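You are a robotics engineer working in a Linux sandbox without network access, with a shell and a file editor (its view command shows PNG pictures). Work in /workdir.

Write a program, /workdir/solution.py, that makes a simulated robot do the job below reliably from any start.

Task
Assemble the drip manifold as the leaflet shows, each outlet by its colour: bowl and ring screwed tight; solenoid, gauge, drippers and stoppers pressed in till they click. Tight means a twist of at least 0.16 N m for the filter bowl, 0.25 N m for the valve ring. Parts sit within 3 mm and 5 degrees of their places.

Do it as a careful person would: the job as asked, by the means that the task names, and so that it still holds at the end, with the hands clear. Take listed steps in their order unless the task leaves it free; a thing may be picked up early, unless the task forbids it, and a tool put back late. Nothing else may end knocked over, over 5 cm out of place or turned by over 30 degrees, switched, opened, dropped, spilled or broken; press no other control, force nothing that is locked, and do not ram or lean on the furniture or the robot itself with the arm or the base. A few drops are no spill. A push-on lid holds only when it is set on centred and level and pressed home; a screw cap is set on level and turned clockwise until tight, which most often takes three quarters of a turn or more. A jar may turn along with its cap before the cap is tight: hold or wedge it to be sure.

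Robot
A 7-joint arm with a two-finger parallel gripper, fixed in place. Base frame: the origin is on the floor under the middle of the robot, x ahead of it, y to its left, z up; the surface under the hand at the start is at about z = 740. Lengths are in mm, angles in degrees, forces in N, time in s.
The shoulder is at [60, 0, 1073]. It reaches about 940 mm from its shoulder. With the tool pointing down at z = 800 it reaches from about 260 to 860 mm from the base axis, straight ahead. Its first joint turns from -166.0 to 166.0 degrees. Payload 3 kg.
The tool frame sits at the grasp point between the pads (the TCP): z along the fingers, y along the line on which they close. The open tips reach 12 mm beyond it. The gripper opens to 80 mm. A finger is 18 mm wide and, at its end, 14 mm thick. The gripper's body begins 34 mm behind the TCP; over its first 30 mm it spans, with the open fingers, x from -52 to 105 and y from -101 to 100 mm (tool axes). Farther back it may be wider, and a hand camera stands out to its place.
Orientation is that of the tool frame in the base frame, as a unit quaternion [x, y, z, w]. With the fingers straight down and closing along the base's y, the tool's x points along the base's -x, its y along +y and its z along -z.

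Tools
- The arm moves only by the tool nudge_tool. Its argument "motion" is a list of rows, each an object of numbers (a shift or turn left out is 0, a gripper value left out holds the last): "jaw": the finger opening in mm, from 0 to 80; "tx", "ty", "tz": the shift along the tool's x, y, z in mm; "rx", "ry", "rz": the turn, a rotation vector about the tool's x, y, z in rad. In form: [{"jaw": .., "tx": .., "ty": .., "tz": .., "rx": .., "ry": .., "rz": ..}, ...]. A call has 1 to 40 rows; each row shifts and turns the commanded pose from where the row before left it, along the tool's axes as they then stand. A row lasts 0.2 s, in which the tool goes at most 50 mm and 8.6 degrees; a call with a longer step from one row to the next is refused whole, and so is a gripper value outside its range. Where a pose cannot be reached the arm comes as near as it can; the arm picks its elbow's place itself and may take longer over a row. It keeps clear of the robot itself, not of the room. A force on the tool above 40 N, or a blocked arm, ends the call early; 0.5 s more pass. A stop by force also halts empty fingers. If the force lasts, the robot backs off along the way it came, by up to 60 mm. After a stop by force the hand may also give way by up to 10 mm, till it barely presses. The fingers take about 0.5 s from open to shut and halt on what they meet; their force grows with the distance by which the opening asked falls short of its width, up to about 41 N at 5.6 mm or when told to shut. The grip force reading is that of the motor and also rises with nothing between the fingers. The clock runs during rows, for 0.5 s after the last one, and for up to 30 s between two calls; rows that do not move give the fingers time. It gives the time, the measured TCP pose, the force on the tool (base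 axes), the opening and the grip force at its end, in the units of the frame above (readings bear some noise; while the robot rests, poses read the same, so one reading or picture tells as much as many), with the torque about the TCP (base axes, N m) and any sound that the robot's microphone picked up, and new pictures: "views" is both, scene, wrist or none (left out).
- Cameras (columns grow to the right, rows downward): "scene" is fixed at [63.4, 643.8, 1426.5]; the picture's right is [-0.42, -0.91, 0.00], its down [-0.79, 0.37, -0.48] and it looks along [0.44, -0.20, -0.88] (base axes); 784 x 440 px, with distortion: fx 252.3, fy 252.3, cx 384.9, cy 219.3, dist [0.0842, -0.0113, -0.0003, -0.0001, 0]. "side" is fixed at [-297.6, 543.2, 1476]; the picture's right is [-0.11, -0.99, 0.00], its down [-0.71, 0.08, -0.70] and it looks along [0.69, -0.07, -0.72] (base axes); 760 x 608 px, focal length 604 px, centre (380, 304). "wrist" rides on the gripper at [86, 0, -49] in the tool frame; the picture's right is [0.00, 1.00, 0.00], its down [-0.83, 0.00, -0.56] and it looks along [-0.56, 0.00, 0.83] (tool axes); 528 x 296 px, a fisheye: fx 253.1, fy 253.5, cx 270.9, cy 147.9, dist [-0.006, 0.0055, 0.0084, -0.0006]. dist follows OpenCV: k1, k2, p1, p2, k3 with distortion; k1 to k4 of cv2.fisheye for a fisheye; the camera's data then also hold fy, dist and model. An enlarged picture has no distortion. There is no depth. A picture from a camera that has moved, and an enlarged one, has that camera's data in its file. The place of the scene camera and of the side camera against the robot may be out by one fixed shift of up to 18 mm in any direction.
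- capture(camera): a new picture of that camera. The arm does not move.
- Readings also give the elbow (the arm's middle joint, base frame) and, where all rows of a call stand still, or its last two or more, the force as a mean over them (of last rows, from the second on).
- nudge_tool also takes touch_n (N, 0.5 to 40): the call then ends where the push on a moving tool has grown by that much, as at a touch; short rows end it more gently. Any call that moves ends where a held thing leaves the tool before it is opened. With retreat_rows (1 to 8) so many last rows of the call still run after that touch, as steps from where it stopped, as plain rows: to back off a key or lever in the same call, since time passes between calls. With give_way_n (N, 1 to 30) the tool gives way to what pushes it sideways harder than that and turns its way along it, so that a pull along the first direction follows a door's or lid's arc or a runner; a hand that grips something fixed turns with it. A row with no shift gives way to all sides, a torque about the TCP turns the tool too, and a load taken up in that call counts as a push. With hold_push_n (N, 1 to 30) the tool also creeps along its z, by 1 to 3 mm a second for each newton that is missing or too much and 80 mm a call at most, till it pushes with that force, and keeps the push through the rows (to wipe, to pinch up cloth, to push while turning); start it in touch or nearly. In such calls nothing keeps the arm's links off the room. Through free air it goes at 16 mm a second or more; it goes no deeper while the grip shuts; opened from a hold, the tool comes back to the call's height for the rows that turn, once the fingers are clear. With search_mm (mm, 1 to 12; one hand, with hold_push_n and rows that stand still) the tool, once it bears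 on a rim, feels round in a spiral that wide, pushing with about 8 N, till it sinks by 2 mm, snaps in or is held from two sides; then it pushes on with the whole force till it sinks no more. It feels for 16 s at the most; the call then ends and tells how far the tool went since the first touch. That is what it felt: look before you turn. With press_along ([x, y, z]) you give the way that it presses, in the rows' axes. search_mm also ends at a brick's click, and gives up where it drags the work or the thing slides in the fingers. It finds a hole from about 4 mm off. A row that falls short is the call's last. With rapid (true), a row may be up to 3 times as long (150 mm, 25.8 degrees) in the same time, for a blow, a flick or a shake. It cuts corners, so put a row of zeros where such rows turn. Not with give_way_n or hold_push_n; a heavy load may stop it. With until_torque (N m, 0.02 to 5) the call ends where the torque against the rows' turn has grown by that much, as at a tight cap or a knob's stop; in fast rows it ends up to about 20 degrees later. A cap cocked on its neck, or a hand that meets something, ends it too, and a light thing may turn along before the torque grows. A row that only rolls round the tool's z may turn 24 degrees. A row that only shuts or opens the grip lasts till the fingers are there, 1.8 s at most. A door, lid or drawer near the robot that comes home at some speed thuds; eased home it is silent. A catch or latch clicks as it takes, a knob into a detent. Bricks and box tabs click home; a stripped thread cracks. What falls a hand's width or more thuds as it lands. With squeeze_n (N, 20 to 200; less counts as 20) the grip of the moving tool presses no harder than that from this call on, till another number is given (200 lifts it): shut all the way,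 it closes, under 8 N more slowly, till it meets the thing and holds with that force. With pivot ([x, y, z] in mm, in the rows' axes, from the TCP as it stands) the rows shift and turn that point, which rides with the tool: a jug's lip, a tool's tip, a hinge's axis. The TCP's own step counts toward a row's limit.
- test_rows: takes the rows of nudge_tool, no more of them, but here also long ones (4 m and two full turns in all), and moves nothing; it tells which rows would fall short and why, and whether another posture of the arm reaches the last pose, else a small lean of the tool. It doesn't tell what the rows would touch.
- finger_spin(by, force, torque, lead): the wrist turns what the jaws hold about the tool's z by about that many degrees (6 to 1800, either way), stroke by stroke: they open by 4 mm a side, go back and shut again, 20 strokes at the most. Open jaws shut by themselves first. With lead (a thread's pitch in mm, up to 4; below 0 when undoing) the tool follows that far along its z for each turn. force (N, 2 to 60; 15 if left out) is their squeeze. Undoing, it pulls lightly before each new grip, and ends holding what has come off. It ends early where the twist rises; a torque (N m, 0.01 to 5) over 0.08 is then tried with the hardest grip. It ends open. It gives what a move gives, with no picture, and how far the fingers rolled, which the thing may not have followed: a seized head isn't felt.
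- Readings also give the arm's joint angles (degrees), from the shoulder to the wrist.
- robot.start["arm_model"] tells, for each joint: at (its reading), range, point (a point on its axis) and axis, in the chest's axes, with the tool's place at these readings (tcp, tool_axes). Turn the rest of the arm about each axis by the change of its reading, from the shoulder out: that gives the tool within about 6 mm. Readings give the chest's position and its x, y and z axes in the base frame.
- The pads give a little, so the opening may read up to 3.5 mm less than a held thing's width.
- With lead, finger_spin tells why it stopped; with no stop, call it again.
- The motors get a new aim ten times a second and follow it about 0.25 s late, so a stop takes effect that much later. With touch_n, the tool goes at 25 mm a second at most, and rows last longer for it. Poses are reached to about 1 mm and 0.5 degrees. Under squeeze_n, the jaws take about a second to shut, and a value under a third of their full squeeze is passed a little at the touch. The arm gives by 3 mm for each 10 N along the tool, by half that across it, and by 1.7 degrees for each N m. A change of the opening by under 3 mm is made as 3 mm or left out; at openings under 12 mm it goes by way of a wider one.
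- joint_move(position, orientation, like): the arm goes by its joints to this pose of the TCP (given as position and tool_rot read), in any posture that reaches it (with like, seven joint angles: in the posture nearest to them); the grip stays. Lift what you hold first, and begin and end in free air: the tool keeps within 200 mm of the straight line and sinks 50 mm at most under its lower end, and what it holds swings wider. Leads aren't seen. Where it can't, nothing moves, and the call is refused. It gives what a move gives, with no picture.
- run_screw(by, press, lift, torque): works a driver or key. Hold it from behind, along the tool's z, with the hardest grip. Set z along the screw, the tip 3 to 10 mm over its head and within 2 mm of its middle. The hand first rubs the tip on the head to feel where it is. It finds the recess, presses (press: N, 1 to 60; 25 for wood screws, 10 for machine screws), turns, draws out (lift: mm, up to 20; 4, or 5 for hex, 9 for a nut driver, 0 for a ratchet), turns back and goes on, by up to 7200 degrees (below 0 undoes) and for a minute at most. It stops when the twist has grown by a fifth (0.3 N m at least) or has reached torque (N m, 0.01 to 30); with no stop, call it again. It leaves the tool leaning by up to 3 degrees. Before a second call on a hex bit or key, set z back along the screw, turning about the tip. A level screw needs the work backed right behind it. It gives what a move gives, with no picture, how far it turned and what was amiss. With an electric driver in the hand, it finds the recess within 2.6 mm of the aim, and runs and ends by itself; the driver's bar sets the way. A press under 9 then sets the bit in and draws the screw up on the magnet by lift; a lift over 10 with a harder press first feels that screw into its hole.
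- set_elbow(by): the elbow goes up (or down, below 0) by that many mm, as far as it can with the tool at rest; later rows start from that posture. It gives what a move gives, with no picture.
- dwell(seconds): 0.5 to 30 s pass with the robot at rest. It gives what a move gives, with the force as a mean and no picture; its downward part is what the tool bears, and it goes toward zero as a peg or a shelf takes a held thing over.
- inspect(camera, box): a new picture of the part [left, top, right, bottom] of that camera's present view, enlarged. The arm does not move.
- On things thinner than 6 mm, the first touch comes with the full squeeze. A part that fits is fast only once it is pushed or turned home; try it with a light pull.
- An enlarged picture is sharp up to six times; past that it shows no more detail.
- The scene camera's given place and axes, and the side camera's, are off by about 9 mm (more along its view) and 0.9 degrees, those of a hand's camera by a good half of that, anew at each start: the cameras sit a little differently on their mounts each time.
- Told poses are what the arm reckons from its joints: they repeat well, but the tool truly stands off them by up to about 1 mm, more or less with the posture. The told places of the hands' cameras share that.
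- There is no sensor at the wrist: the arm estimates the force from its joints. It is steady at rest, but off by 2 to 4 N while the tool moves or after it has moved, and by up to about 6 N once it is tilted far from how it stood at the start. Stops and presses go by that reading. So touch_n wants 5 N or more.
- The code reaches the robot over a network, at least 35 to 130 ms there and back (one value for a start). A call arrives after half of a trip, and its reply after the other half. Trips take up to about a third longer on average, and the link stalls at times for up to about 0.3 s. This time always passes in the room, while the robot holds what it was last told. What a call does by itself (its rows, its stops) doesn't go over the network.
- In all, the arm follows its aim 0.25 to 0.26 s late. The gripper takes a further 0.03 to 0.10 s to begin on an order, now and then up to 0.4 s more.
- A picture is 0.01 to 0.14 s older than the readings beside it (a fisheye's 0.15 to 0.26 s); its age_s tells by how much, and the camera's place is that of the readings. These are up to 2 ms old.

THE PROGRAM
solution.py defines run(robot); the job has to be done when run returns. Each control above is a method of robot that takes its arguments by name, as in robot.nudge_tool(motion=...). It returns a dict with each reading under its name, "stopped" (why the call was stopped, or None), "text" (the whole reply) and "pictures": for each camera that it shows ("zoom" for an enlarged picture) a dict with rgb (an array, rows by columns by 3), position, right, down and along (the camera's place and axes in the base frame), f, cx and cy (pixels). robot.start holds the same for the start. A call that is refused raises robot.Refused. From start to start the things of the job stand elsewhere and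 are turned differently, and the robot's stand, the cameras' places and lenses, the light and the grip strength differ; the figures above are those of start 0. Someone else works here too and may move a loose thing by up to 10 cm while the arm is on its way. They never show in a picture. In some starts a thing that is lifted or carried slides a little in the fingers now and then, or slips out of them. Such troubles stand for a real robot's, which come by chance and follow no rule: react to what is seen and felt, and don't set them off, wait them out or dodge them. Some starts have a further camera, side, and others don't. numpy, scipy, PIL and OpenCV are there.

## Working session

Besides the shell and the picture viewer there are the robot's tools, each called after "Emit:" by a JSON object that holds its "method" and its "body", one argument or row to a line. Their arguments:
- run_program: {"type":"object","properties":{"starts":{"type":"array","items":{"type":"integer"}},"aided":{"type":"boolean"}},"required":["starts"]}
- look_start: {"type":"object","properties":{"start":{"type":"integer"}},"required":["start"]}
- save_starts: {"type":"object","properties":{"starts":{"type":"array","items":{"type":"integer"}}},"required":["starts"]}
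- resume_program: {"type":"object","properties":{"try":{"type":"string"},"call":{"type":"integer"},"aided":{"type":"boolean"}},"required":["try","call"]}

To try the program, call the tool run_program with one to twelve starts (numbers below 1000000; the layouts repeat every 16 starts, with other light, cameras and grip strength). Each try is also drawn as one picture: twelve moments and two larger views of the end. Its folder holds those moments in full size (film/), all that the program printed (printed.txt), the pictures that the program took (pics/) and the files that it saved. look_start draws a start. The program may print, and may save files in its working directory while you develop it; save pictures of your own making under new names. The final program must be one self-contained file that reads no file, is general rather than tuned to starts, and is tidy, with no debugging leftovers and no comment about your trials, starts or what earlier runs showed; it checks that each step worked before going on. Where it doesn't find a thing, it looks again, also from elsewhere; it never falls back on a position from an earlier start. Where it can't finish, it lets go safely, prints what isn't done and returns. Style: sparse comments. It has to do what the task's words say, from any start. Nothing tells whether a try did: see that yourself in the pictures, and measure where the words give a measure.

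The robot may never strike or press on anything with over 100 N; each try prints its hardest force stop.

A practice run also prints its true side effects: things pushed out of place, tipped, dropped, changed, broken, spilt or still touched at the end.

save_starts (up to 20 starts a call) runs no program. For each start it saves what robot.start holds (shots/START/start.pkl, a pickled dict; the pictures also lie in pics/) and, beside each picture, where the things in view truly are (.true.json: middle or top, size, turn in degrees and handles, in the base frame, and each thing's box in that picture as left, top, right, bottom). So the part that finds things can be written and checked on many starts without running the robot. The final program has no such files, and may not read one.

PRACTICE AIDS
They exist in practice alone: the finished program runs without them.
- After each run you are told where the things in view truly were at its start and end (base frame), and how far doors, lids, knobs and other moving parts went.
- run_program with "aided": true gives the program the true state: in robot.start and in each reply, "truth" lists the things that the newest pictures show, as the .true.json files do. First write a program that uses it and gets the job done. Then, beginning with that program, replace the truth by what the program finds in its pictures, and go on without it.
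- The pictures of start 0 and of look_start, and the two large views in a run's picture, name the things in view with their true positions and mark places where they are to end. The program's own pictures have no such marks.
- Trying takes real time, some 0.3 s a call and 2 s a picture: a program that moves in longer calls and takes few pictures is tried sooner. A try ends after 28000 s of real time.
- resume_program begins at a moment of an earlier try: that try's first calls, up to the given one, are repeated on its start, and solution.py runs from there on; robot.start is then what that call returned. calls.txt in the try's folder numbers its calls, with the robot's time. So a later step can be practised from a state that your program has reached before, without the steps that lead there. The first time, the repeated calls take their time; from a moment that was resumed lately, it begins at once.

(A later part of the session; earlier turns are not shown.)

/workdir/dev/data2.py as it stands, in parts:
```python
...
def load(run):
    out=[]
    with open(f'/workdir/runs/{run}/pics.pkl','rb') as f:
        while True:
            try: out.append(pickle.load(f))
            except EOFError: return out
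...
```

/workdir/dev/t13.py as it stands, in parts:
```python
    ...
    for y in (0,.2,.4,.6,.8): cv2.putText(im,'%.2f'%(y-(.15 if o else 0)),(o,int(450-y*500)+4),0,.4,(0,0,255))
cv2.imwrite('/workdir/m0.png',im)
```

```bash
sed -n 1560,2110p /workdir/solution.py
```

```text
    @property
    def front(self):
        """The heading from the manifold to the robot's side of it."""
        return self.bench.frame.yaw - 90

    def look_at(self, point, *choices):
        for pose in self.planner.outlooks(point, *choices)[:2]:
            with suppress(Trouble):
                self.planner.travel(pose)
                return True
        return False

    def picture(self, point=None, size=None):
        """A view in which all but the loose parts is masked."""
        view = self.bench.mask(self.arm.picture(point, size))
        if self.arm.held:
            view.cover(self.arm.pose.carry(self.arm.held), 4)
        return view

    def find_manifold(self):
        kinematics = self.arm.kinematics
        ahead = bearing(self.arm.position - kinematics.shoulder)
        found = []
        for swing in (0, 30, -30, 60, -60):
            position = kinematics.shoulder * [1, 1, 0] + 470 * heading(ahead + swing) + (TABLE + 380) * UP
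            rot = attitude(ahead + swing + 180, 18)
            pose = Pose(position, rot, joints=kinematics.postures(position[None], rot[None])[0][0])
            if self.bench.frame is None:
                self.arm.swing(pose)
                self.arm.nudge([row()])
            else:
                self.planner.travel(pose)
            found.append(spot_manifold(self.arm.picture()))
            if found[-1][1] > 0.65 - 0.015 * len(self.bench.fitted):
                break
        frame, score = max(found, key=lambda spotted: spotted[1])
        if score < 0.35:
            raise Trouble("the manifold can't be found")
        return frame

    def read_leaflet(self):
        """Finds the leaflet and gives the outlets' colours."""
        bench = self.bench
        guess = bench.frame.nudged([-130, 210, 0])
        bench.leaflet = bench.frame.nudged([-130, 110, 0])
        for x, distance in ((-150, 420), (0, 380), (-60, 330), (-300, 420), (100, 420)):
            if self.look_at(bench.frame.world([x, 200, 80]), (distance, distance + 40), (-10, 0), [self.front]):
                leaflet, score = spot_leaflet(self.arm.picture(), guess)
                if score > 0.6:
                    bench.leaflet = leaflet
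                    colours = read_plan(self.arm.picture(leaflet.world(sheet(PLAN_DOTS.mean(0))), 130), leaflet)
                    if colours:
                        return colours
        raise Trouble("the leaflet can't be read")

    def calibrate(self, spin):
        """Finds how the hand camera really sits, and its colour cast, from views of the outlets."""
        bench, views = self.bench, []
        for swing, pitch, distance in ((0, 30, 300), (0, 0, 200), (70, 22, 210), (-70, 22, 210)):
            middle = bench.frame.world(65 * UP)
            yaws = self.front + spin + swing * np.array([1, 0.8])
            if self.look_at(middle, distance + np.array([0, 30, 60]), (pitch, pitch - 8), yaws):
                views.append(self.arm.picture(middle, 210))
        bench.frame, self.arm.mount = fit_mount(views, bench.frame)
        top = views[0].project(bench.frame.world(grid((-70, 70), (-5, 5), 55, 5)))
        grey = np.median(views[0].sample(views[0].image, top), 0)
        self.arm.gain = self.arm.gain * grey.mean() / grey

    def close_up(self, part):
        return self.arm.picture(part.middle, 1.4 * max(part.kind.height, 2 * part.kind.radius) + 25)

    def port_view(self, point, size):
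        """An enlarged view in which the fitted and held parts are masked."""
        view = self.arm.picture(point, size)
        shut = any(part.kind is BONNET for part in self.bench.fitted)
        for part in self.bench.fitted:
            if not (shut and part.kind in (DIAPHRAGM, SPRING, BONNET, RING)):
                view.cover(self.bench.placed(part), 0.5)
        if self.arm.held:
            view.cover(self.arm.pose.carry(self.arm.held), 1.5)
        return view

    def realign(self):
        """Measures anew where the manifold stands, looking for it from afar if it has moved much."""
        bench = self.bench
        for attempt in range(3):
            if attempt:
                bench.frame = replace(self.find_manifold(), z=bench.frame.z)
            ports = [port for port in (GAUGE_PORT, *OUTLETS) if bench.is_open(port)]
            middle = bench.frame.world(np.mean([port.top for port in ports], 0))
            if self.look_at(middle, (230, 260), (25, 15, 5)):
                view = self.port_view(middle, 240)
                frame = match_ports(view, bench.frame, ports, 17, 10 if len(ports) > 2 else 1)[0]
                frame, support = fit_rims(view, frame, ports, [3, 3, 1.5, 0.5])
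                shown = view.shows(view.project(frame.world([port.top for port in ports]))).sum()
                if support > 14 * max(shown, 0.6 * len(ports)):
                    bench.frame = replace(frame, z=bench.frame.z)
                    return
        raise Trouble("the manifold's ports can't be made out")

    def study(self, place):
        return self.bench.learn(self.picture(place, 125), place)

    def scan(self, but=None):
        """Brings what is known of the loose things up to date with what the camera sees now."""
        view = self.picture()
        self.bench.note_racks(view)
        for place in self.bench.doubts(view):
            if but is None or length(place - but) > 1:
                self.study(place)

    def survey(self):
        """Looks over the whole bench, each time from other places."""
        self.bench.blemishes = []
        shift, spin = ((0, 0), (130, 40), (-65, -40))[self.surveys % 3]
        self.surveys += 1
        stations = [(x, -120) for x in (-470, -210, 50, 310)] + [(x, 130) for x in (310, 50, -210, -470)]
        for x, y in stations:
            point = self.bench.frame.world([x + shift, y, 0])
            if self.look_at(point, (340, 380, 420), (30, 20, 10, 0), self.front + spin + np.array([0, -20, 20])):
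                self.scan()

    def find(self, kind):
        """The surest finds of that kind, the best first. The longer it is missed, the poorer a likeness will do."""
        for attempt in range(5):
            parts = sorted((part for part in self.bench.loose if part.kind is kind), key=lambda part: -part.score)
            if parts:
                self.bench.missed = None
                return [part for part in parts if part.score > parts[0].score - 0.2]
            self.bench.missed = kind if attempt > 1 else None
            self.survey()
        raise Hopeless(f"no {kind.name} can be found")

    def search(self, point):
        """Looks round a place from two sides."""
        self.bench.blemishes = []
        for side in (0, 180):
            yaws = self.front + side + np.arange(-60, 61, 30)
            if self.look_at(np.array([*point[:2], TABLE]), (300, 340), (30, 20, 10, 0), yaws):
                self.scan()


# ---------------------------------------------------------------- doing the job

class Fitter:
    def __init__(self, robot):
        self.arm, self.bench = Arm(robot), Bench()
        self.planner = Handler(self.arm, self.bench)
        self.scout = Scout(self.arm, self.bench, self.planner)
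        self.grasp = self.imprint = None
        self.seated = self.tight = False
        self.fumbles = self.misses = self.clicks = self.turned = 0

    def prepare(self):
        """Gets to know the bench and gives the steps of the job."""
        for spin in (0, 25, -25):
            with suppress(Trouble):
                self.bench.frame = self.scout.find_manifold()
                colours = self.scout.read_leaflet()
                self.scout.calibrate(spin)
                self.scout.survey()
                fittings = [Step(FITTINGS[colour], port, 55, "press") for colour, port in zip(colours, OUTLETS)]
                return FIRST_STEPS + fittings
        raise Hopeless("the manifold or its leaflet can't be made out")

    # -- taking parts

    def fetch(self, step):
        """Takes a part for the step, or lays one out afresh if none can go straight to its place."""
        parts = self.scout.find(step.kind)
        self.fumbles += 1
        if (self.fumbles % 4 == 0 or parts[0].score < 0.5) and (grasp := self.planner.wide_grasp(parts[0])):
            self.pull_out(parts[0], grasp)
            return self.park(step)
        for part in parts:
            grasp = self.planner.direct_grasp(part, step)
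            if grasp:
                return self.pick(part, grasp)
        options = [(part, grasp) for part in parts if (grasp := self.planner.any_grasp(part, step))]
        if not options:
            self.bench.loose = [part for part in self.bench.loose if part not in parts]
            self.scout.search(parts[0].middle)
            raise Trouble(f"the {step.kind.name} lies where the hand can't take it")
        self.pick(*min(options, key=lambda option: option[1].pose.cost))
        self.park(step)

    def pick(self, part, grasp):
        arm, bench = self.arm, self.bench
        arm.jaws(grasp.opening)
        self.planner.travel(grasp.pose.raised(HOVER))
        self.scout.scan(but=part.middle)
        noted = self.scout.study(part.middle)
        seen = noted and noted.facing(part.axis)
        if not (seen and seen.kind is part.kind and length(seen.middle - part.middle) < 8
                and angle_between(seen.axis, part.axis) < 15):
            if not bench.has(part.kind, part.middle, 130):
                self.scout.search(part.middle)
            raise Trouble(f"the {part.kind.name} isn't where it was")
        spin = turn(np.radians(wrap(bearing(seen.axis) - bearing(part.axis))) * UP * (15 < part.tilt < 165))
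        pose = Pose(seen.middle + spin @ (grasp.pose.position - part.middle), spin @ grasp.pose.rot)
        solid = hand(grasp.opening)
        pose.position[2] += max(0, seen.lowest + FLOOR_GAP - solid.lowest(pose.position, pose.rot))
        if solid.gap(pose.position, pose.rot, near(bench.obstacles(noted), pose.position)) < 0.5:
            raise Trouble(f"something is in the way of the {part.kind.name}")
        self.grip(seen, replace(grasp, pose=pose))
        bench.loose.remove(noted)
        arm.glide(arm.pose.raised(HOVER), 20)

    def pull_out(self, part, grasp):
        """Lifts a part that seems to lean on something, so that it can be put down flat."""
        arm = self.arm
        arm.jaws(grasp.opening)
        self.planner.travel(grasp.pose.raised(HOVER))
        self.bench.loose.remove(part)
        self.grip(part, grasp)
        arm.glide(arm.pose.raised(HOVER), 20)

    def grip(self, part, grasp):
        """Comes down on the part, shuts the fingers on it and notes how it looks in them."""
        arm = self.arm
        self.grasp, self.misses = grasp, 0
        arm.descend(grasp.pose)
        arm.jaws(0, squeeze_n=grasp.squeeze)
        if not self.holding():
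            raise Trouble(f"the fingers didn't close on the {part.kind.name}")
        held, self.fumbles = grasp.settled(arm.pose.relative(part)), 0
        arm.held, self.imprint = held, Imprint(self.scout.close_up(arm.pose.carry(held)), arm.pose, held)

    def holding(self):
        return -4.8 < self.arm.opening - self.grasp.width < 2 + self.grasp.slack

    def let_go(self, room):
        self.arm.jaws(max(self.grasp.width, self.arm.opening) + room)
        self.arm.held = None

    def park(self, step):
        arm = self.arm
        for _ in range(3):
            pose = self.planner.parking(step, self.grasp)
            self.planner.travel(pose.raised(HOVER))
            self.scout.scan()
            obstacles = near(self.bench.obstacles(), pose.position)
            if hand(self.grasp.opening, arm.held).gap(pose.position, pose.rot, obstacles) > 3:
                break
        else:
            raise Trouble("things keep getting in the way")
        arm.descend(pose.raised(20 if self.grasp.slack else 8))
        self.sink(pose, 5)
        part = arm.pose.carry(arm.held)
        self.let_go(13)
        arm.glide(arm.pose.raised(HOVER), 20, rest=1)
        if arm.rot[2, 0] < -0.3:
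            self.scout.look_at(part.middle, (220, 260))
        self.scout.study(part.middle)
        if not self.bench.has(part.kind, part.middle, 60):
            self.scout.search(part.middle)

    # -- putting them in

    def sight_port(self, step):
        """The manifold's frame as the step's port shows it from where the hand is now."""
        bench = self.bench
        own = SOCKET if step.kind is RING else step.port
        ports = [own] + [port for port in (VALVE, GAUGE_PORT, *OUTLETS) if own is not SOCKET and port is not own
                         and bench.is_open(port) and length(port.top - own.top) < (80 if step.kind is BOWL else 60)]
        middle = bench.frame.world(np.mean([port.top for port in ports], 0))
        spread = max(length(bench.frame.world(port.top) - middle) + port.radius for port in ports)
        view = self.scout.port_view(middle, 2 * spread + 30)
        frame = match_ports(view, bench.frame, ports, 6, 0)[0]
        frame, support = fit_rims(view, frame, ports, [2, 2, 0.3, 0.1])
        if support < 12:
            self.scout.realign()
            raise Trouble("the port isn't where it was")
        if own is not SOCKET:
            bench.frame = replace(frame, z=bench.frame.z)
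        return frame

    def aim(self, step, goal):
        """Hovers over the port, measures it and the held part, and gives the pose at which the part is in."""
        arm, bench = self.arm, self.bench
        height = bench.frame.local(goal.carry(arm.held).foot)[2]
        top = bench.frame.world(SOCKET.top if step.kind is RING else step.port.top)
        for clearance in range(50, 111, 10):
            hover = goal.raised(top[2] - bench.frame.z - height + clearance)
            camera = arm.camera(hover)
            if camera.shows(camera.project(top), 28):
                break
        self.planner.travel(hover)
        arm.held = self.imprint.follow(self.scout.close_up(arm.pose.carry(self.imprint.held)), arm.pose)
        frame = self.sight_port(step)
        rot = attitude(bearing(goal.rot[:, 0]), upright_pitch(arm.held))
        goal = Pose(frame.world(step.port.at(height)) - rot @ arm.held.foot, rot)
        if hand(self.grasp.width + 5).gap(goal.position, goal.rot, near(bench.obstacles(), goal.position)) < -1:
            raise Trouble("the hand doesn't fit as it was meant to")
        return goal

    def sink(self, goal, limit, rest=None):
        """Goes down by small steps till it is at `goal`, pushes with `limit` or a click is heard, then eases off.

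        Gives how far above `goal` the hand has stayed.
        """
        arm, clicks = self.arm, self.arm.clicks
        rest = arm.weigh() if rest is None else rest
        give = arm.rot @ (GIVE * (UP @ arm.rot))
        for _ in range(60):
            load, left = arm.force - rest, arm.position[2] - goal.position[2]
            if left < 0.4 or load[2] > limit or length(arm.force) > 33 or arm.clicks > clicks:
                break
            if load[2] < 3 and limit < 15:
                arm.weigh((goal.position - arm.position) * [0.7, 0.7, 0] - min(left, 3) * UP)
            else:
                aside = load * [1, 1, 0]
                arm.weigh(0.1 * unit(aside) * max(0, length(aside) - 4) - (4.5 if load[2] < 17 else 3) * give)
        left, push = arm.position[2] - goal.position[2], (arm.force - rest)[2]
        if push > 3:
            arm.weigh((push - 1) * give)
        return left

    def enter(self, step, goal):
        """Lowers the held part into its port, feeling for the way if it bears on a rim; gives the force at rest."""
        arm, short = self.arm, {"drop": 4.0, "press": 6.0, "screw": 10.5}[step.way]
        top = max([step.port.top[2]] + [part.at(part.kind.height)[2] for part in self.bench.fitted
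                                        if length((part.foot - step.port.top)[:2]) < 1])
        arm.descend(goal.raised(top + 5 - self.bench.frame.local(goal.carry(arm.held).foot)[2]))
        rest = arm.weigh()
        left = self.sink(goal, 8, rest)
        if left > short:
            arm.nudge([row()] * 2, hold_push_n=9, search_mm=5, press_along=(-UP @ arm.rot).tolist())
            left = arm.position[2] - goal.position[2]
            arm.weigh(1.5 * UP)
        if left > short or not self.holding():
            self.misses += 1
            raise Trouble(f"the {step.kind.name} doesn't go in")
        return rest

    def free_sweep(self, centre):
        """How far the hand can turn back, and then on, round a port without meeting anything."""
        arm, obstacles = self.arm, near(self.bench.obstacles(), centre)
        solid, yaw = hand(self.grasp.width + 7), bearing(arm.rot[:, 0])
        spare = np.degrees([arm.joints[6] - arm.kinematics.low[6], arm.kinematics.high[6] - arm.joints[6]]) - 12
        angles = np.arange(-int(spare[0]), spare[1], 5)
        free = {angle: solid.gap(centre - 2 * UP, attitude(yaw - angle), obstacles) > 1 for angle in angles}
        runs = [list(run) for clear, run in itertools.groupby(angles, key=free.get) if clear]
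        if not runs:
            raise Trouble("there is no room to turn the hand")
        run = min(runs, key=lambda run: max(run[0], -run[-1], 0))
        return run[0], min(run[-1] - 10, run[0] + 250)

    def twist(self, centre, degrees, pace, **options):
        """Turns the held part clockwise round its port, following the thread; tells whether the twist stopped it."""
        arm = self.arm
        count, yaw = int(np.ceil(degrees / pace)), bearing(arm.rot[:, 0])
        stroke = row(-UP @ arm.rot * LEAD * degrees / count / 360, -UP @ arm.rot * np.radians(degrees / count))
        stopped = arm.nudge([stroke] * count, pivot=((centre - arm.position) * [1, 1, 0] @ arm.rot).tolist(), **options)
        self.turned += (yaw - bearing(arm.rot[:, 0]) + 20) % 360 - 20
        if stopped and "torque" not in stopped:
            raise Trouble(f"the turning was stopped: {stopped}")
        return bool(stopped)

    def is_tight(self, step, centre):
        """Turns on by small steps till the twist is well beyond what the step asks, if it gets there."""
        twists = []
        for _ in range(6):
            self.twist(centre, 2.5, 2.5)
            twists.append(self.arm.reply["moment"][2])
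            if len(twists) > 1 and np.mean(twists[-2:]) > step.twist + 0.29:
                return True
        return np.mean(twists) > step.twist + 0.15

    def regrip(self, pose):
        """Opens the fingers, turns the hand back to `pose` and shuts them again."""
        arm = self.arm
        back = (bearing(pose.rot[:, 0]) - bearing(arm.rot[:, 0]) + 40) % 360 - 40
        count = int(abs(back) / 22) + 1
        arm.jaws(self.grasp.width + 7)
        arm.nudge([row(spin=UP @ arm.rot * np.radians(back) / count)] * count)
        arm.glide(pose)
        arm.jaws(0)
        if not self.holding():
            raise Trouble("the part has left its thread")

    def screw(self, step, centre):
        """Turns the held part, stroke by stroke, till it is tight; the strokes are short at the thread's end."""
        arm = self.arm
        first, last = self.free_sweep(centre)
        start, at = attitude(bearing(arm.rot[:, 0]) - first), 0.0
        for _ in range(60):
            stroke = min(last - at, max(THREAD + 30 - self.turned, 45))
            if stroke > 10:
                stopped = self.twist(centre, stroke, 7.5, until_torque=0.5)
                if (stopped or self.turned > THREAD) and self.is_tight(step, centre):
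                    if self.turned < THREAD / 2:
                        raise Hopeless(f"the {step.kind.name} jams on its thread")
                    return
                if self.turned > 2 * THREAD:
                    break
            self.regrip(Pose(np.array([*centre[:2], arm.position[2]]), start))
            at = first
        raise Hopeless(f"the {step.kind.name} doesn't get tight")

    def insert(self, step):
        """Carries the held part to its port and puts it in."""
        arm = self.arm
        usable = (working_pitches(self.grasp.pose.carry(arm.held), step) and abs(arm.held.axis[1]) < 0.5
                  and self.misses < 2 and not self.grasp.slack)
        options = usable and self.planner.placings(step, arm.held, self.bench.obstacles())
        if not options:
            return self.park(step)
        goal = self.aim(step, options[0])
        self.clicks, self.turned = arm.clicks, 0
        rest = self.enter(step, goal)
        self.seated = True
        if step.way == "screw":
            arm.weigh(-1.5 * UP)
            self.screw(step, goal.carry(arm.held).foot * [1, 1, 0] + goal.position[2] * UP)
            self.tight = True
        elif step.way == "press" and arm.clicks == self.clicks:
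            self.sink(goal.raised(-4), 29, rest)
        self.withdraw()

    def withdraw(self):
        arm = self.arm
        self.let_go(5)
        arm.glide(arm.pose.raised(20), 10)
        arm.glide(arm.pose.raised(70 if arm.rot[2, 0] < -0.4 else 40), rest=1)

    # -- checking and mending

    def tamp(self, step):
        """Presses a part home from above with the fingertips."""
        arm, bench = self.arm, self.bench
        shoulder = max(height for radius, height in step.kind.profile if radius > 4.5)
        tips = bench.frame.world(step.port.at(step.seat + shoulder))
        arm.jaws(7)
        poses = [Pose(tips + 12 * UP, attitude(yaw)) for yaw in range(0, 360, 15)]
        for pose in self.planner.workable(poses, hand(7), bench.obstacles(), 2, HOVER)[:1]:
            self.planner.travel(pose.raised(HOVER))
            arm.descend(pose.raised(12))
            rest = arm.weigh()
            self.sink(pose.raised(-3), 8, rest)
            arm.glide(pose.raised(HOVER), 20, rest=1)

    def retake(self, step, part):
        """Takes hold again of a part that is at its port but not home, to screw it on or to lay it out afresh."""
        arm, obstacles = self.arm, self.bench.obstacles()
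        grasp = next((grasp for pitch in working_pitches(part, step)
                      for grasp in self.planner.working_grasps(part, pitch, obstacles)), None)
        if grasp is None:
            raise Hopeless(f"the {step.kind.name} sits badly and can't be taken again")
        arm.jaws(grasp.opening)
        self.planner.travel(grasp.pose.raised(HOVER))
        self.grip(part, grasp)
        if step.way == "screw":
            self.screw(step, arm.position - max(0, part.foot[2] - self.bench.placed(step.home).foot[2]) * UP)
            self.tight = True
            self.withdraw()
        else:
            self.seated, self.misses = False, 2
            arm.glide(arm.pose.raised(HOVER), 10)

    def at_port(self, step):
        """The step's part as the camera sees it at its port, or None if it isn't seen there from several sides."""
        for side in (None, 50, -50):
            if side is not None:
                self.scout.realign()
            home = self.bench.placed(step.home)
            if side is None or self.scout.look_at(home.middle, (200, 240), (10, 0, 20), [self.scout.front + side]):
                view = self.scout.close_up(home)
                seen = fit_part(view, home, np.eye(3), [0.7, 0.7, 3, 2, 2, 0.1], home.foot, 3.0)
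                if min(seen.score, Patch(view, step.kind, seen.middle).agreement(seen)) > 0.3:
                    return seen
        return None

    def confirm(self, step):
        """Tells whether the part that has been put in is home and fast; if not, it is seen to."""
        if self.arm.clicks > self.clicks if step.way == "press" else self.tight:
            return True
        seen, home = self.at_port(step), self.bench.placed(step.home)
        if seen is None:
            self.seated = False
            self.scout.search(home.foot)
        elif step.way == "press" and self.misses < 2:
            self.misses += 1
            self.tamp(step)
        elif step.way == "drop" and seen.foot[2] - home.foot[2] < 4.5 and seen.tilt < 12:
            return True
        else:
            self.retake(step, seen)
        return False

    def recover(self):
        """Gets the hand clear, and looks for a part that has left it."""
        arm = self.arm
        self.planner.shunned.append(self.planner.goal)
        arm.nudge([row()] * 3)
        lost = arm.held is not None and not self.holding()
        place = arm.position
        if arm.held is None or lost or self.seated:
            arm.held = None
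            arm.jaws(max(arm.opening, self.grasp.width if self.grasp else 0) + 6)
        if arm.position[2] < TABLE + 170:
            arm.line(arm.pose.raised(HOVER), 20, rest=1)
        if lost and not self.seated:
            self.scout.search(place)

    def do(self, step):
        self.seated = self.tight = False
        self.planner.shunned, reason = [], "it never came home"
        for _ in range(24):
            try:
                if self.seated:
                    if self.confirm(step):
                        break
                elif self.arm.held is None:
                    self.fetch(step)
                else:
                    self.insert(step)
            except Trouble as trouble:
                reason = str(trouble)
                with suppress(Trouble):
                    self.recover()
        else:
            raise Hopeless(f"the {step.kind.name} couldn't be fitted ({reason})")
        self.bench.fitted.append(step.home)
        if step.way == "screw":
            with suppress(Trouble):
                self.scout.realign()

    def retire(self, step):
        """Lets go safely of what the hand still holds and takes the hand up, clear of everything."""
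        arm = self.arm
        with suppress(Trouble):
            if arm.held and self.seated:
                self.withdraw()
            elif arm.held:
                self.park(step)
        with suppress(Trouble):
            arm.line(arm.pose.raised(max(0, TABLE + 260 - arm.position[2])))


def run(robot):
    fitter, steps = Fitter(robot), list(FIRST_STEPS)
    try:
        steps = fitter.prepare()
        while steps:
            fitter.do(steps[0])
            steps.pop(0)
    except Hopeless as reason:
        print(f"Stopped, as {reason}. Not fitted: {', '.join(step.kind.name for step in steps)}.")
    fitter.retire(steps[0] if steps else None)
```

```bash
cd /workdir/runs/026_start205; ls pics | head -8; ls pics | wc -l; ls pics | tail -4; awk '$2>1000' calls.txt | grep -v nudge_tool | head -120 | tr '\n' ';'; sed -n 1020,1090p /workdir/solution.py
```

```text
000_scene.json
000_scene.png
000_side.json
000_side.png
000_wrist.json
000_wrist.png
003_wrist.json
003_wrist.png
644
972_zoom.json
972_zoom.png
973_zoom.json
973_zoom.png
869 1000.1 s joint_move;871 1001.1 s capture;872 1001.1 s inspect;873 1001.3 s inspect;874 1001.4 s inspect;881 1008.3 s inspect;883 1013.6 s joint_move;885 1014.6 s capture;895 1025.4 s inspect;897 1030.7 s joint_move;899 1031.5 s capture;900 1031.6 s inspect;901 1031.9 s inspect;902 1032.0 s inspect;903 1032.1 s inspect;908 1037.6 s inspect;911 1046.4 s joint_move;913 1047.4 s inspect;914 1048.2 s inspect;939 1080.0 s joint_move;941 1080.7 s capture;942 1080.8 s inspect;943 1081.2 s inspect;950 1088.0 s inspect;952 1095.2 s joint_move;954 1095.9 s capture;967 1115.1 s joint_move;969 1115.9 s inspect;971 1119.7 s joint_move;973 1120.5 s capture;974 1120.6 s inspect;980 1126.8 s inspect;982 1133.9 s joint_move;984 1134.7 s capture;995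 1152.2 s joint_move;997 1153.0 s inspect;999 1156.6 s joint_move;1001 1157.4 s capture;1002 1157.5 s inspect;1009 1164.7 s inspect;1011 1171.8 s joint_move;1013 1172.6 s capture;1024 1190.1 s joint_move;1026 1190.9 s inspect;1028 1194.8 s joint_move;1030 1195.6 s capture;1031 1195.7 s inspect;1036 1201.4 s inspect;1038 1208.6 s joint_move;1040 1209.5 s capture;1052 1227.9 s joint_move;1054 1228.7 s inspect;1056 1232.6 s joint_move;1058 1233.4 s capture;1059 1233.5 s inspect;1065 1239.7 s inspect;1067 1246.9 s joint_move;1069 1247.7 s capture;1081 1266.4 s joint_move;1083 1267.2 s inspect;1085 1271.2 s joint_move;1087 1272.0 s capture;1088 1272.1 s inspect;1093 1277.5 s inspect;1095 1284.7 s joint_move;1097 1285.5 s capture;1108 1303.2 s joint_move;1110 1304.0 s inspect;1112 1307.8 s joint_move;1114 1308.6 s capture;1115 1308.7 s inspect;1122 1315.8 s inspect;1124 1322.9 s joint_move;1126 1323.7 s capture;1140 1344.2 s joint_move;1142 1345.0 s inspect;1144 1348.9 s joint_move;1146 1349.7 s capture;1147 1349.8 s inspect;1152 1355.1 s inspect;1154 1362.5 s joint_move;1156 1363.3 s capture;1168 1381.6 s joint_move;1170 1382.5 s inspect;1172 1386.4 s joint_move;1174 1387.2 s capture;1175 1387.3 s inspect;1181 1393.6 s inspect;1183 1400.8 s joint_move;1185 1401.6 s capture;1199 1421.8 s joint_move;1201 1422.6 s inspect;1203 1426.9 s joint_move;1205 1427.7 s capture;1206 1427.8 s inspect;1211 1433.3 s inspect;1213 1440.6 s joint_move;1215 1441.4 s capture;1228 1460.6 s joint_move;1230 1461.4 s inspect;1232 1465.5 s joint_move;1234 1466.3 s capture;1235 1466.4 s inspect;1240 1471.9 s inspect;1242 1479.0 s joint_move;1244 1479.8 s capture;1256 1498.1 s joint_move;1258 1498.9 s inspect;1260 1502.8 s joint_move;1262 1503.5 s capture;1263 1503.6 s inspect;1270 1510.8 s inspect;1272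 1518.0 s joint_move;1274 1518.8 s capture;1285 1536.2 s joint_move;1287 1537.0 s inspect;1289 1540.6 s joint_move;1291 1541.4 s capture;1292 1541.5 s inspect;1299 1548.3 s inspect;
        if len(self.points) < 30:
            return self.held
        unmoved = best_of(lattice((0.15, 0.15, 0.3), (3, 2, 1)), 1.3)[1]
        rough = best_of(lattice((0.5, 1.5, 2), (24, 5, 10)), 2.8, 200)[0]
        change, score = max(refined(np.zeros(3)), refined(rough), key=lambda found: found[1])
        if score < unmoved + 0.1:
            return self.held
        return self.held.moved(change[:2] @ basis, turn([0, np.radians(change[2]), 0]), middle)


# ---------------------------------------------------------------- moving the arm

@dataclass
class Pose:
    position: np.ndarray
    rot: np.ndarray
    cost: float = 0.0
    joints: np.ndarray = None

    def raised(self, height):
        return Pose(self.position + height * UP, self.rot, self.cost, self.joints)

    def carry(self, part):
        """From the tool frame to the base frame."""
        return part.moved(self.position, self.rot)

    def relative(self, part):
        return part.moved(-self.position, self.rot.T, self.position)


def row(shift=(0, 0, 0), spin=(0, 0, 0)):
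    return dict(zip(("tx", "ty", "tz", "rx", "ry", "rz"), map(float, (*shift, *spin))))


class Arm:
    def __init__(self, robot):
        self.robot = robot
        self.kinematics = Kinematics(robot.start)
        self.mount, self.gain = np.zeros(6), np.ones(3)
        self.held = None
        self.clicks = 0
        self.read(robot.start)
        self.lens = dict(robot.start["pictures"]["wrist"])
        camera = View(self.lens)
        self.eye, self.eye_axes = (camera.eye - self.position) @ self.rot, self.rot.T @ camera.axes

    def read(self, reply):
        self.reply = reply
        self.position = np.array(reply["position"], float)
        self.rot = Rotation.from_quat(reply["tool_rot"]).as_matrix()
        self.joints = np.radians(reply["joint angles"])
        self.force = np.array(reply.get("mean force", reply["contact_force"]), float)
        self.opening = reply["gripper_width"]
        self.clicks += bool(reply.get("heard")) and any(word in str(reply["heard"]) for word in ("snap", "click"))
        return reply["stopped"]

    @property
    def pose(self):
        return Pose(self.position, self.rot, joints=self.joints)

    def call(self, control, **arguments):
        try:
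            return self.read(getattr(self.robot, control)(**arguments))
        except self.robot.Refused as refusal:
            raise Refusal(f"the robot refused a move: {refusal}") from None

    def nudge(self, rows, **options):
        """Runs the rows and tells why they were stopped, if they were."""
        for first in range(0, len(rows), 40):
            stopped = self.call("nudge_tool", motion=rows[first:first + 40], **options)
```

```bash
cd /workdir/runs/026_start205; cat > /workdir/dev/mp.py <<'EOF'
import sys, glob, cv2, numpy as np, os
run, lo, hi = sys.argv[1], int(sys.argv[2]), int(sys.argv[3])
S = int(os.environ.get('S', 240)); C = int(os.environ.get('C', 6))
fs = [f for f in glob.glob(f'/workdir/runs/{run}/pics/*.png') if lo <= int(os.path.basename(f).split('_')[0]) <= hi]
fs.sort(key=lambda f: int(os.path.basename(f).split('_')[0]))
only = os.environ.get('ONLY')
if only: fs = [f for f in fs if only in f]
tiles = []
for f in fs:
    im = cv2.imread(f); h, w = im.shape[:2]; s = S / max(h, w)
    im = cv2.resize(im, None, fx=s, fy=s, interpolation=cv2.INTER_AREA)
    t = np.zeros((S if not only == 'wrist' else int(S*0.57), S, 3), np.uint8); t[:im.shape[0], :im.shape[1]] = im[:t.shape[0], :S]
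    cv2.putText(t, os.path.basename(f).split('_')[0], (3, 14), 0, 0.5, (0, 255, 255), 1)
    tiles.append(t)
while len(tiles) % C: tiles.append(np.zeros_like(tiles[0]))
cv2.imwrite('/workdir/m0.png', np.vstack([np.hstack(tiles[i:i + C]) for i in range(0, len(tiles), C)]))
print(len(fs))
EOF
python3 /workdir/dev/mp.py 026_start205 938 1060; sed -n 936,1005p calls.txt | tr '\n' ';'
```

```text
22
936 1073.3 s nudge_tool;937 1074.5 s nudge_tool;938 1076.1 s nudge_tool;939 1080.0 s joint_move;940 1080.7 s nudge_tool;941 1080.7 s capture;942 1080.8 s inspect;943 1081.2 s inspect;944 1083.7 s nudge_tool;945 1084.7 s nudge_tool;946 1085.5 s nudge_tool;947 1086.3 s nudge_tool;948 1087.0 s nudge_tool;949 1088.0 s nudge_tool;950 1088.0 s inspect;951 1089.5 s nudge_tool;952 1095.2 s joint_move;953 1095.9 s nudge_tool;954 1095.9 s capture;955 1097.9 s nudge_tool;956 1098.9 s nudge_tool;957 1099.9 s nudge_tool;958 1100.6 s nudge_tool;959 1101.4 s nudge_tool;960 1102.5 s nudge_tool;961 1103.7 s nudge_tool;962 1104.8 s nudge_tool;963 1106.0 s nudge_tool;964 1106.9 s nudge_tool;965 1108.5 s nudge_tool;966 1110.0 s nudge_tool;967 1115.1 s joint_move;968 1115.8 s nudge_tool;969 1115.9 s inspect;970 1118.3 s nudge_tool;971 1119.7 s joint_move;972 1120.5 s nudge_tool;973 1120.5 s capture;974 1120.6 s inspect;975 1123.1 s nudge_tool;976 1124.1 s nudge_tool;977 1124.9 s nudge_tool;978 1125.8 s nudge_tool;979 1126.8 s nudge_tool;980 1126.8 s inspect;981 1128.3 s nudge_tool;982 1133.9 s joint_move;983 1134.7 s nudge_tool;984 1134.7 s capture;985 1136.7 s nudge_tool;986 1137.7 s nudge_tool;987 1138.5 s nudge_tool;988 1139.7 s nudge_tool;989 1140.8 s nudge_tool;990 1141.9 s nudge_tool;991 1143.1 s nudge_tool;992 1144.0 s nudge_tool;993 1145.6 s nudge_tool;994 1147.0 s nudge_tool;995 1152.2 s joint_move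;996 1152.9 s nudge_tool;997 1153.0 s inspect;998 1155.1 s nudge_tool;999 1156.6 s joint_move;1000 1157.3 s nudge_tool;1001 1157.4 s capture;1002 1157.5 s inspect;1003 1160.0 s nudge_tool;1004 1161.2 s nudge_tool;1005 1162.2 s nudge_tool;
```

View /workdir/m0.png

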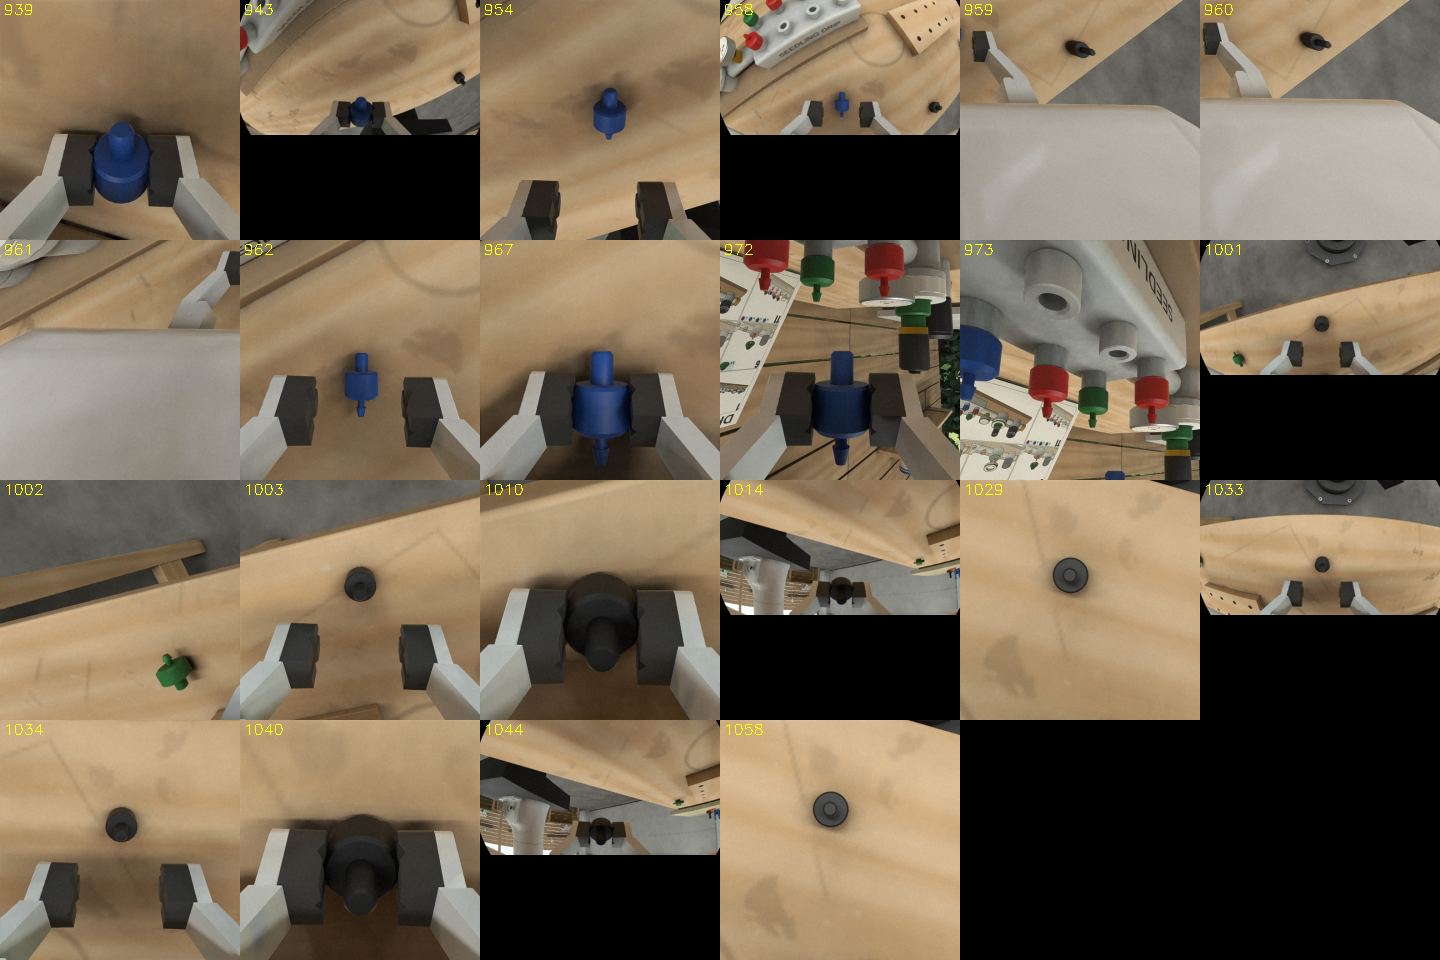

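```bash
cd /workdir/runs/026_start205; cat > /workdir/dev/pp.py <<'EOF'
import sys, glob, json, numpy as np, os
run, lo, hi = sys.argv[1], int(sys.argv[2]), int(sys.argv[3])
fs = [f for f in glob.glob(f'/workdir/runs/{run}/pics/*wrist.json') if lo <= int(os.path.basename(f).split('_')[0]) <= hi]
fs.sort(key=lambda f: int(os.path.basename(f).split('_')[0]))
E = np.array([[0, 1, 0], [-0.83, 0, -0.56], [-0.56, 0, 0.83]]).T
for f in fs:
    d = json.load(open(f)); d = d.get('camera', d)
    A = np.array([d['right'], d['down'], d['along']]).T
    R = A @ np.linalg.inv(E)
    tcp = np.array(d['position']) - R @ [86, 0, -49]
    print(os.path.basename(f), tcp.round(0), 'pitch %.0f' % np.degrees(np.arcsin(np.clip(R[2, 0], -1, 1))), 'yaw %.0f' % np.degrees(np.arctan2(R[1, 0], R[0, 0])))
EOF
cat pics/1001_wrist.json | head -c 600; echo; python3 /workdir/dev/pp.py 026_start205 700 1700; C=10 S=150 ONLY=zoom python3 /workdir/dev/mp.py 026_start205 1058 1700
```

```text
{"position": [337.6, 93.7, 891.7], "right": [-0.5035, 0.864, 0.0028], "down": [0.8372, 0.4872, 0.2485], "along": [0.2134, 0.1275, -0.9686], "f": 253.1, "cx": 270.9, "cy": 147.9, "fy": 253.5, "dist": [-0.006, 0.0055, 0.0084, -0.0006], "model": "fisheye", "age_s": 0.206}
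723_wrist.json [731. 340. 814.] pitch -0 yaw -24
739_wrist.json [427. 231. 816.] pitch -1 yaw -118
756_wrist.json [427. 230. 817.] pitch 45 yaw 62
800_wrist.json [441. 165. 821.] pitch -1 yaw 15
810_wrist.json [279. 312. 820.] pitch -0 yaw 30
855_wrist.json [526. 493. 814.] pitch -0 yaw 31
871_wrist.json [303. 359. 816.] pitch -0 yaw -4
887_wrist.json [301. 366. 817.] pitch 45 yaw -4
929_wrist.json [375. 303. 815.] pitch -0 yaw -100
943_wrist.json [366. 295. 816.] pitch -0 yaw 14
958_wrist.json [366. 290. 817.] pitch 45 yaw 14
1001_wrist.json [393. 126. 817.] pitch 20 yaw -150
1014_wrist.json [345. 235. 819.] pitch -36 yaw 84
1033_wrist.json [344. 219. 816.] pitch 20 yaw -135
1044_wrist.json [345. 236. 819.] pitch -36 yaw 84
1062_wrist.json [342. 216. 817.] pitch 20 yaw -135
1074_wrist.json [345. 237. 819.] pitch -36 yaw 84
1091_wrist.json [343. 216. 817.] pitch 20 yaw -135
1102_wrist.json [345. 236. 819.] pitch -36 yaw 84
1120_wrist.json [343. 214. 817.] pitch 20 yaw -135
1131_wrist.json [345. 236. 818.] pitch -36 yaw 84
1150_wrist.json [346. 218. 817.] pitch 20 yaw -135
1160_wrist.json [345. 236. 819.] pitch -36 yaw 84
1177_wrist.json [343. 216. 817.] pitch 20 yaw -135
1189_wrist.json [346. 236. 818.] pitch -36 yaw 84
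1210_wrist.json [347. 215. 817.] pitch 20 yaw -150
1220_wrist.json [345. 236. 819.] pitch -36 yaw 84
1238_wrist.json [345. 216. 817.] pitch 20 yaw -135
1250_wrist.json [345. 237. 818.] pitch -36 yaw 84
1270_wrist.json [342. 216. 817.] pitch 20 yaw -135
1280_wrist.json [346. 236. 818.] pitch -36 yaw 84
1299_wrist.json [342. 215. 817.] pitch 20 yaw -135
1310_wrist.json [346. 235. 818.] pitch -36 yaw 84
1328_wrist.json [348. 214. 817.] pitch 20 yaw -150
1340_wrist.json [346. 236. 818.] pitch -33 yaw 84
1357_wrist.json [343. 216. 817.] pitch 20 yaw -135
1369_wrist.json [346. 236. 819.] pitch -36 yaw 84
1387_wrist.json [346. 214. 816.] pitch 20 yaw -150
1397_wrist.json [345. 236. 818.] pitch -33 yaw 84
1415_wrist.json [345. 218. 816.] pitch 20 yaw -135
1425_wrist.json [346. 236. 818.] pitch -36 yaw 84
1443_wrist.json [342. 216. 817.] pitch 20 yaw -135
1455_wrist.json [346. 237. 819.] pitch -36 yaw 84
1474_wrist.json [347. 215. 817.] pitch 20 yaw -150
1484_wrist.json [346. 236. 818.] pitch -36 yaw 84
1502_wrist.json [343. 216. 817.] pitch 20 yaw -135
1512_wrist.json [345. 236. 819.] pitch -36 yaw 84
1531_wrist.json [348. 213. 816.] pitch 20 yaw -150
1545_wrist.json [357. 245. 954.] pitch 30 yaw -135
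1549_wrist.json [344. 199. 954.] pitch 30 yaw 105
1553_wrist.json [307. 232. 821.] pitch -0 yaw 120
1602_wrist.json [408. 253. 820.] pitch -0 yaw -144
1619_wrist.json [412. 254. 815.] pitch -0 yaw -146
1632_wrist.json [409. 247. 816.] pitch -0 yaw -84
68
```

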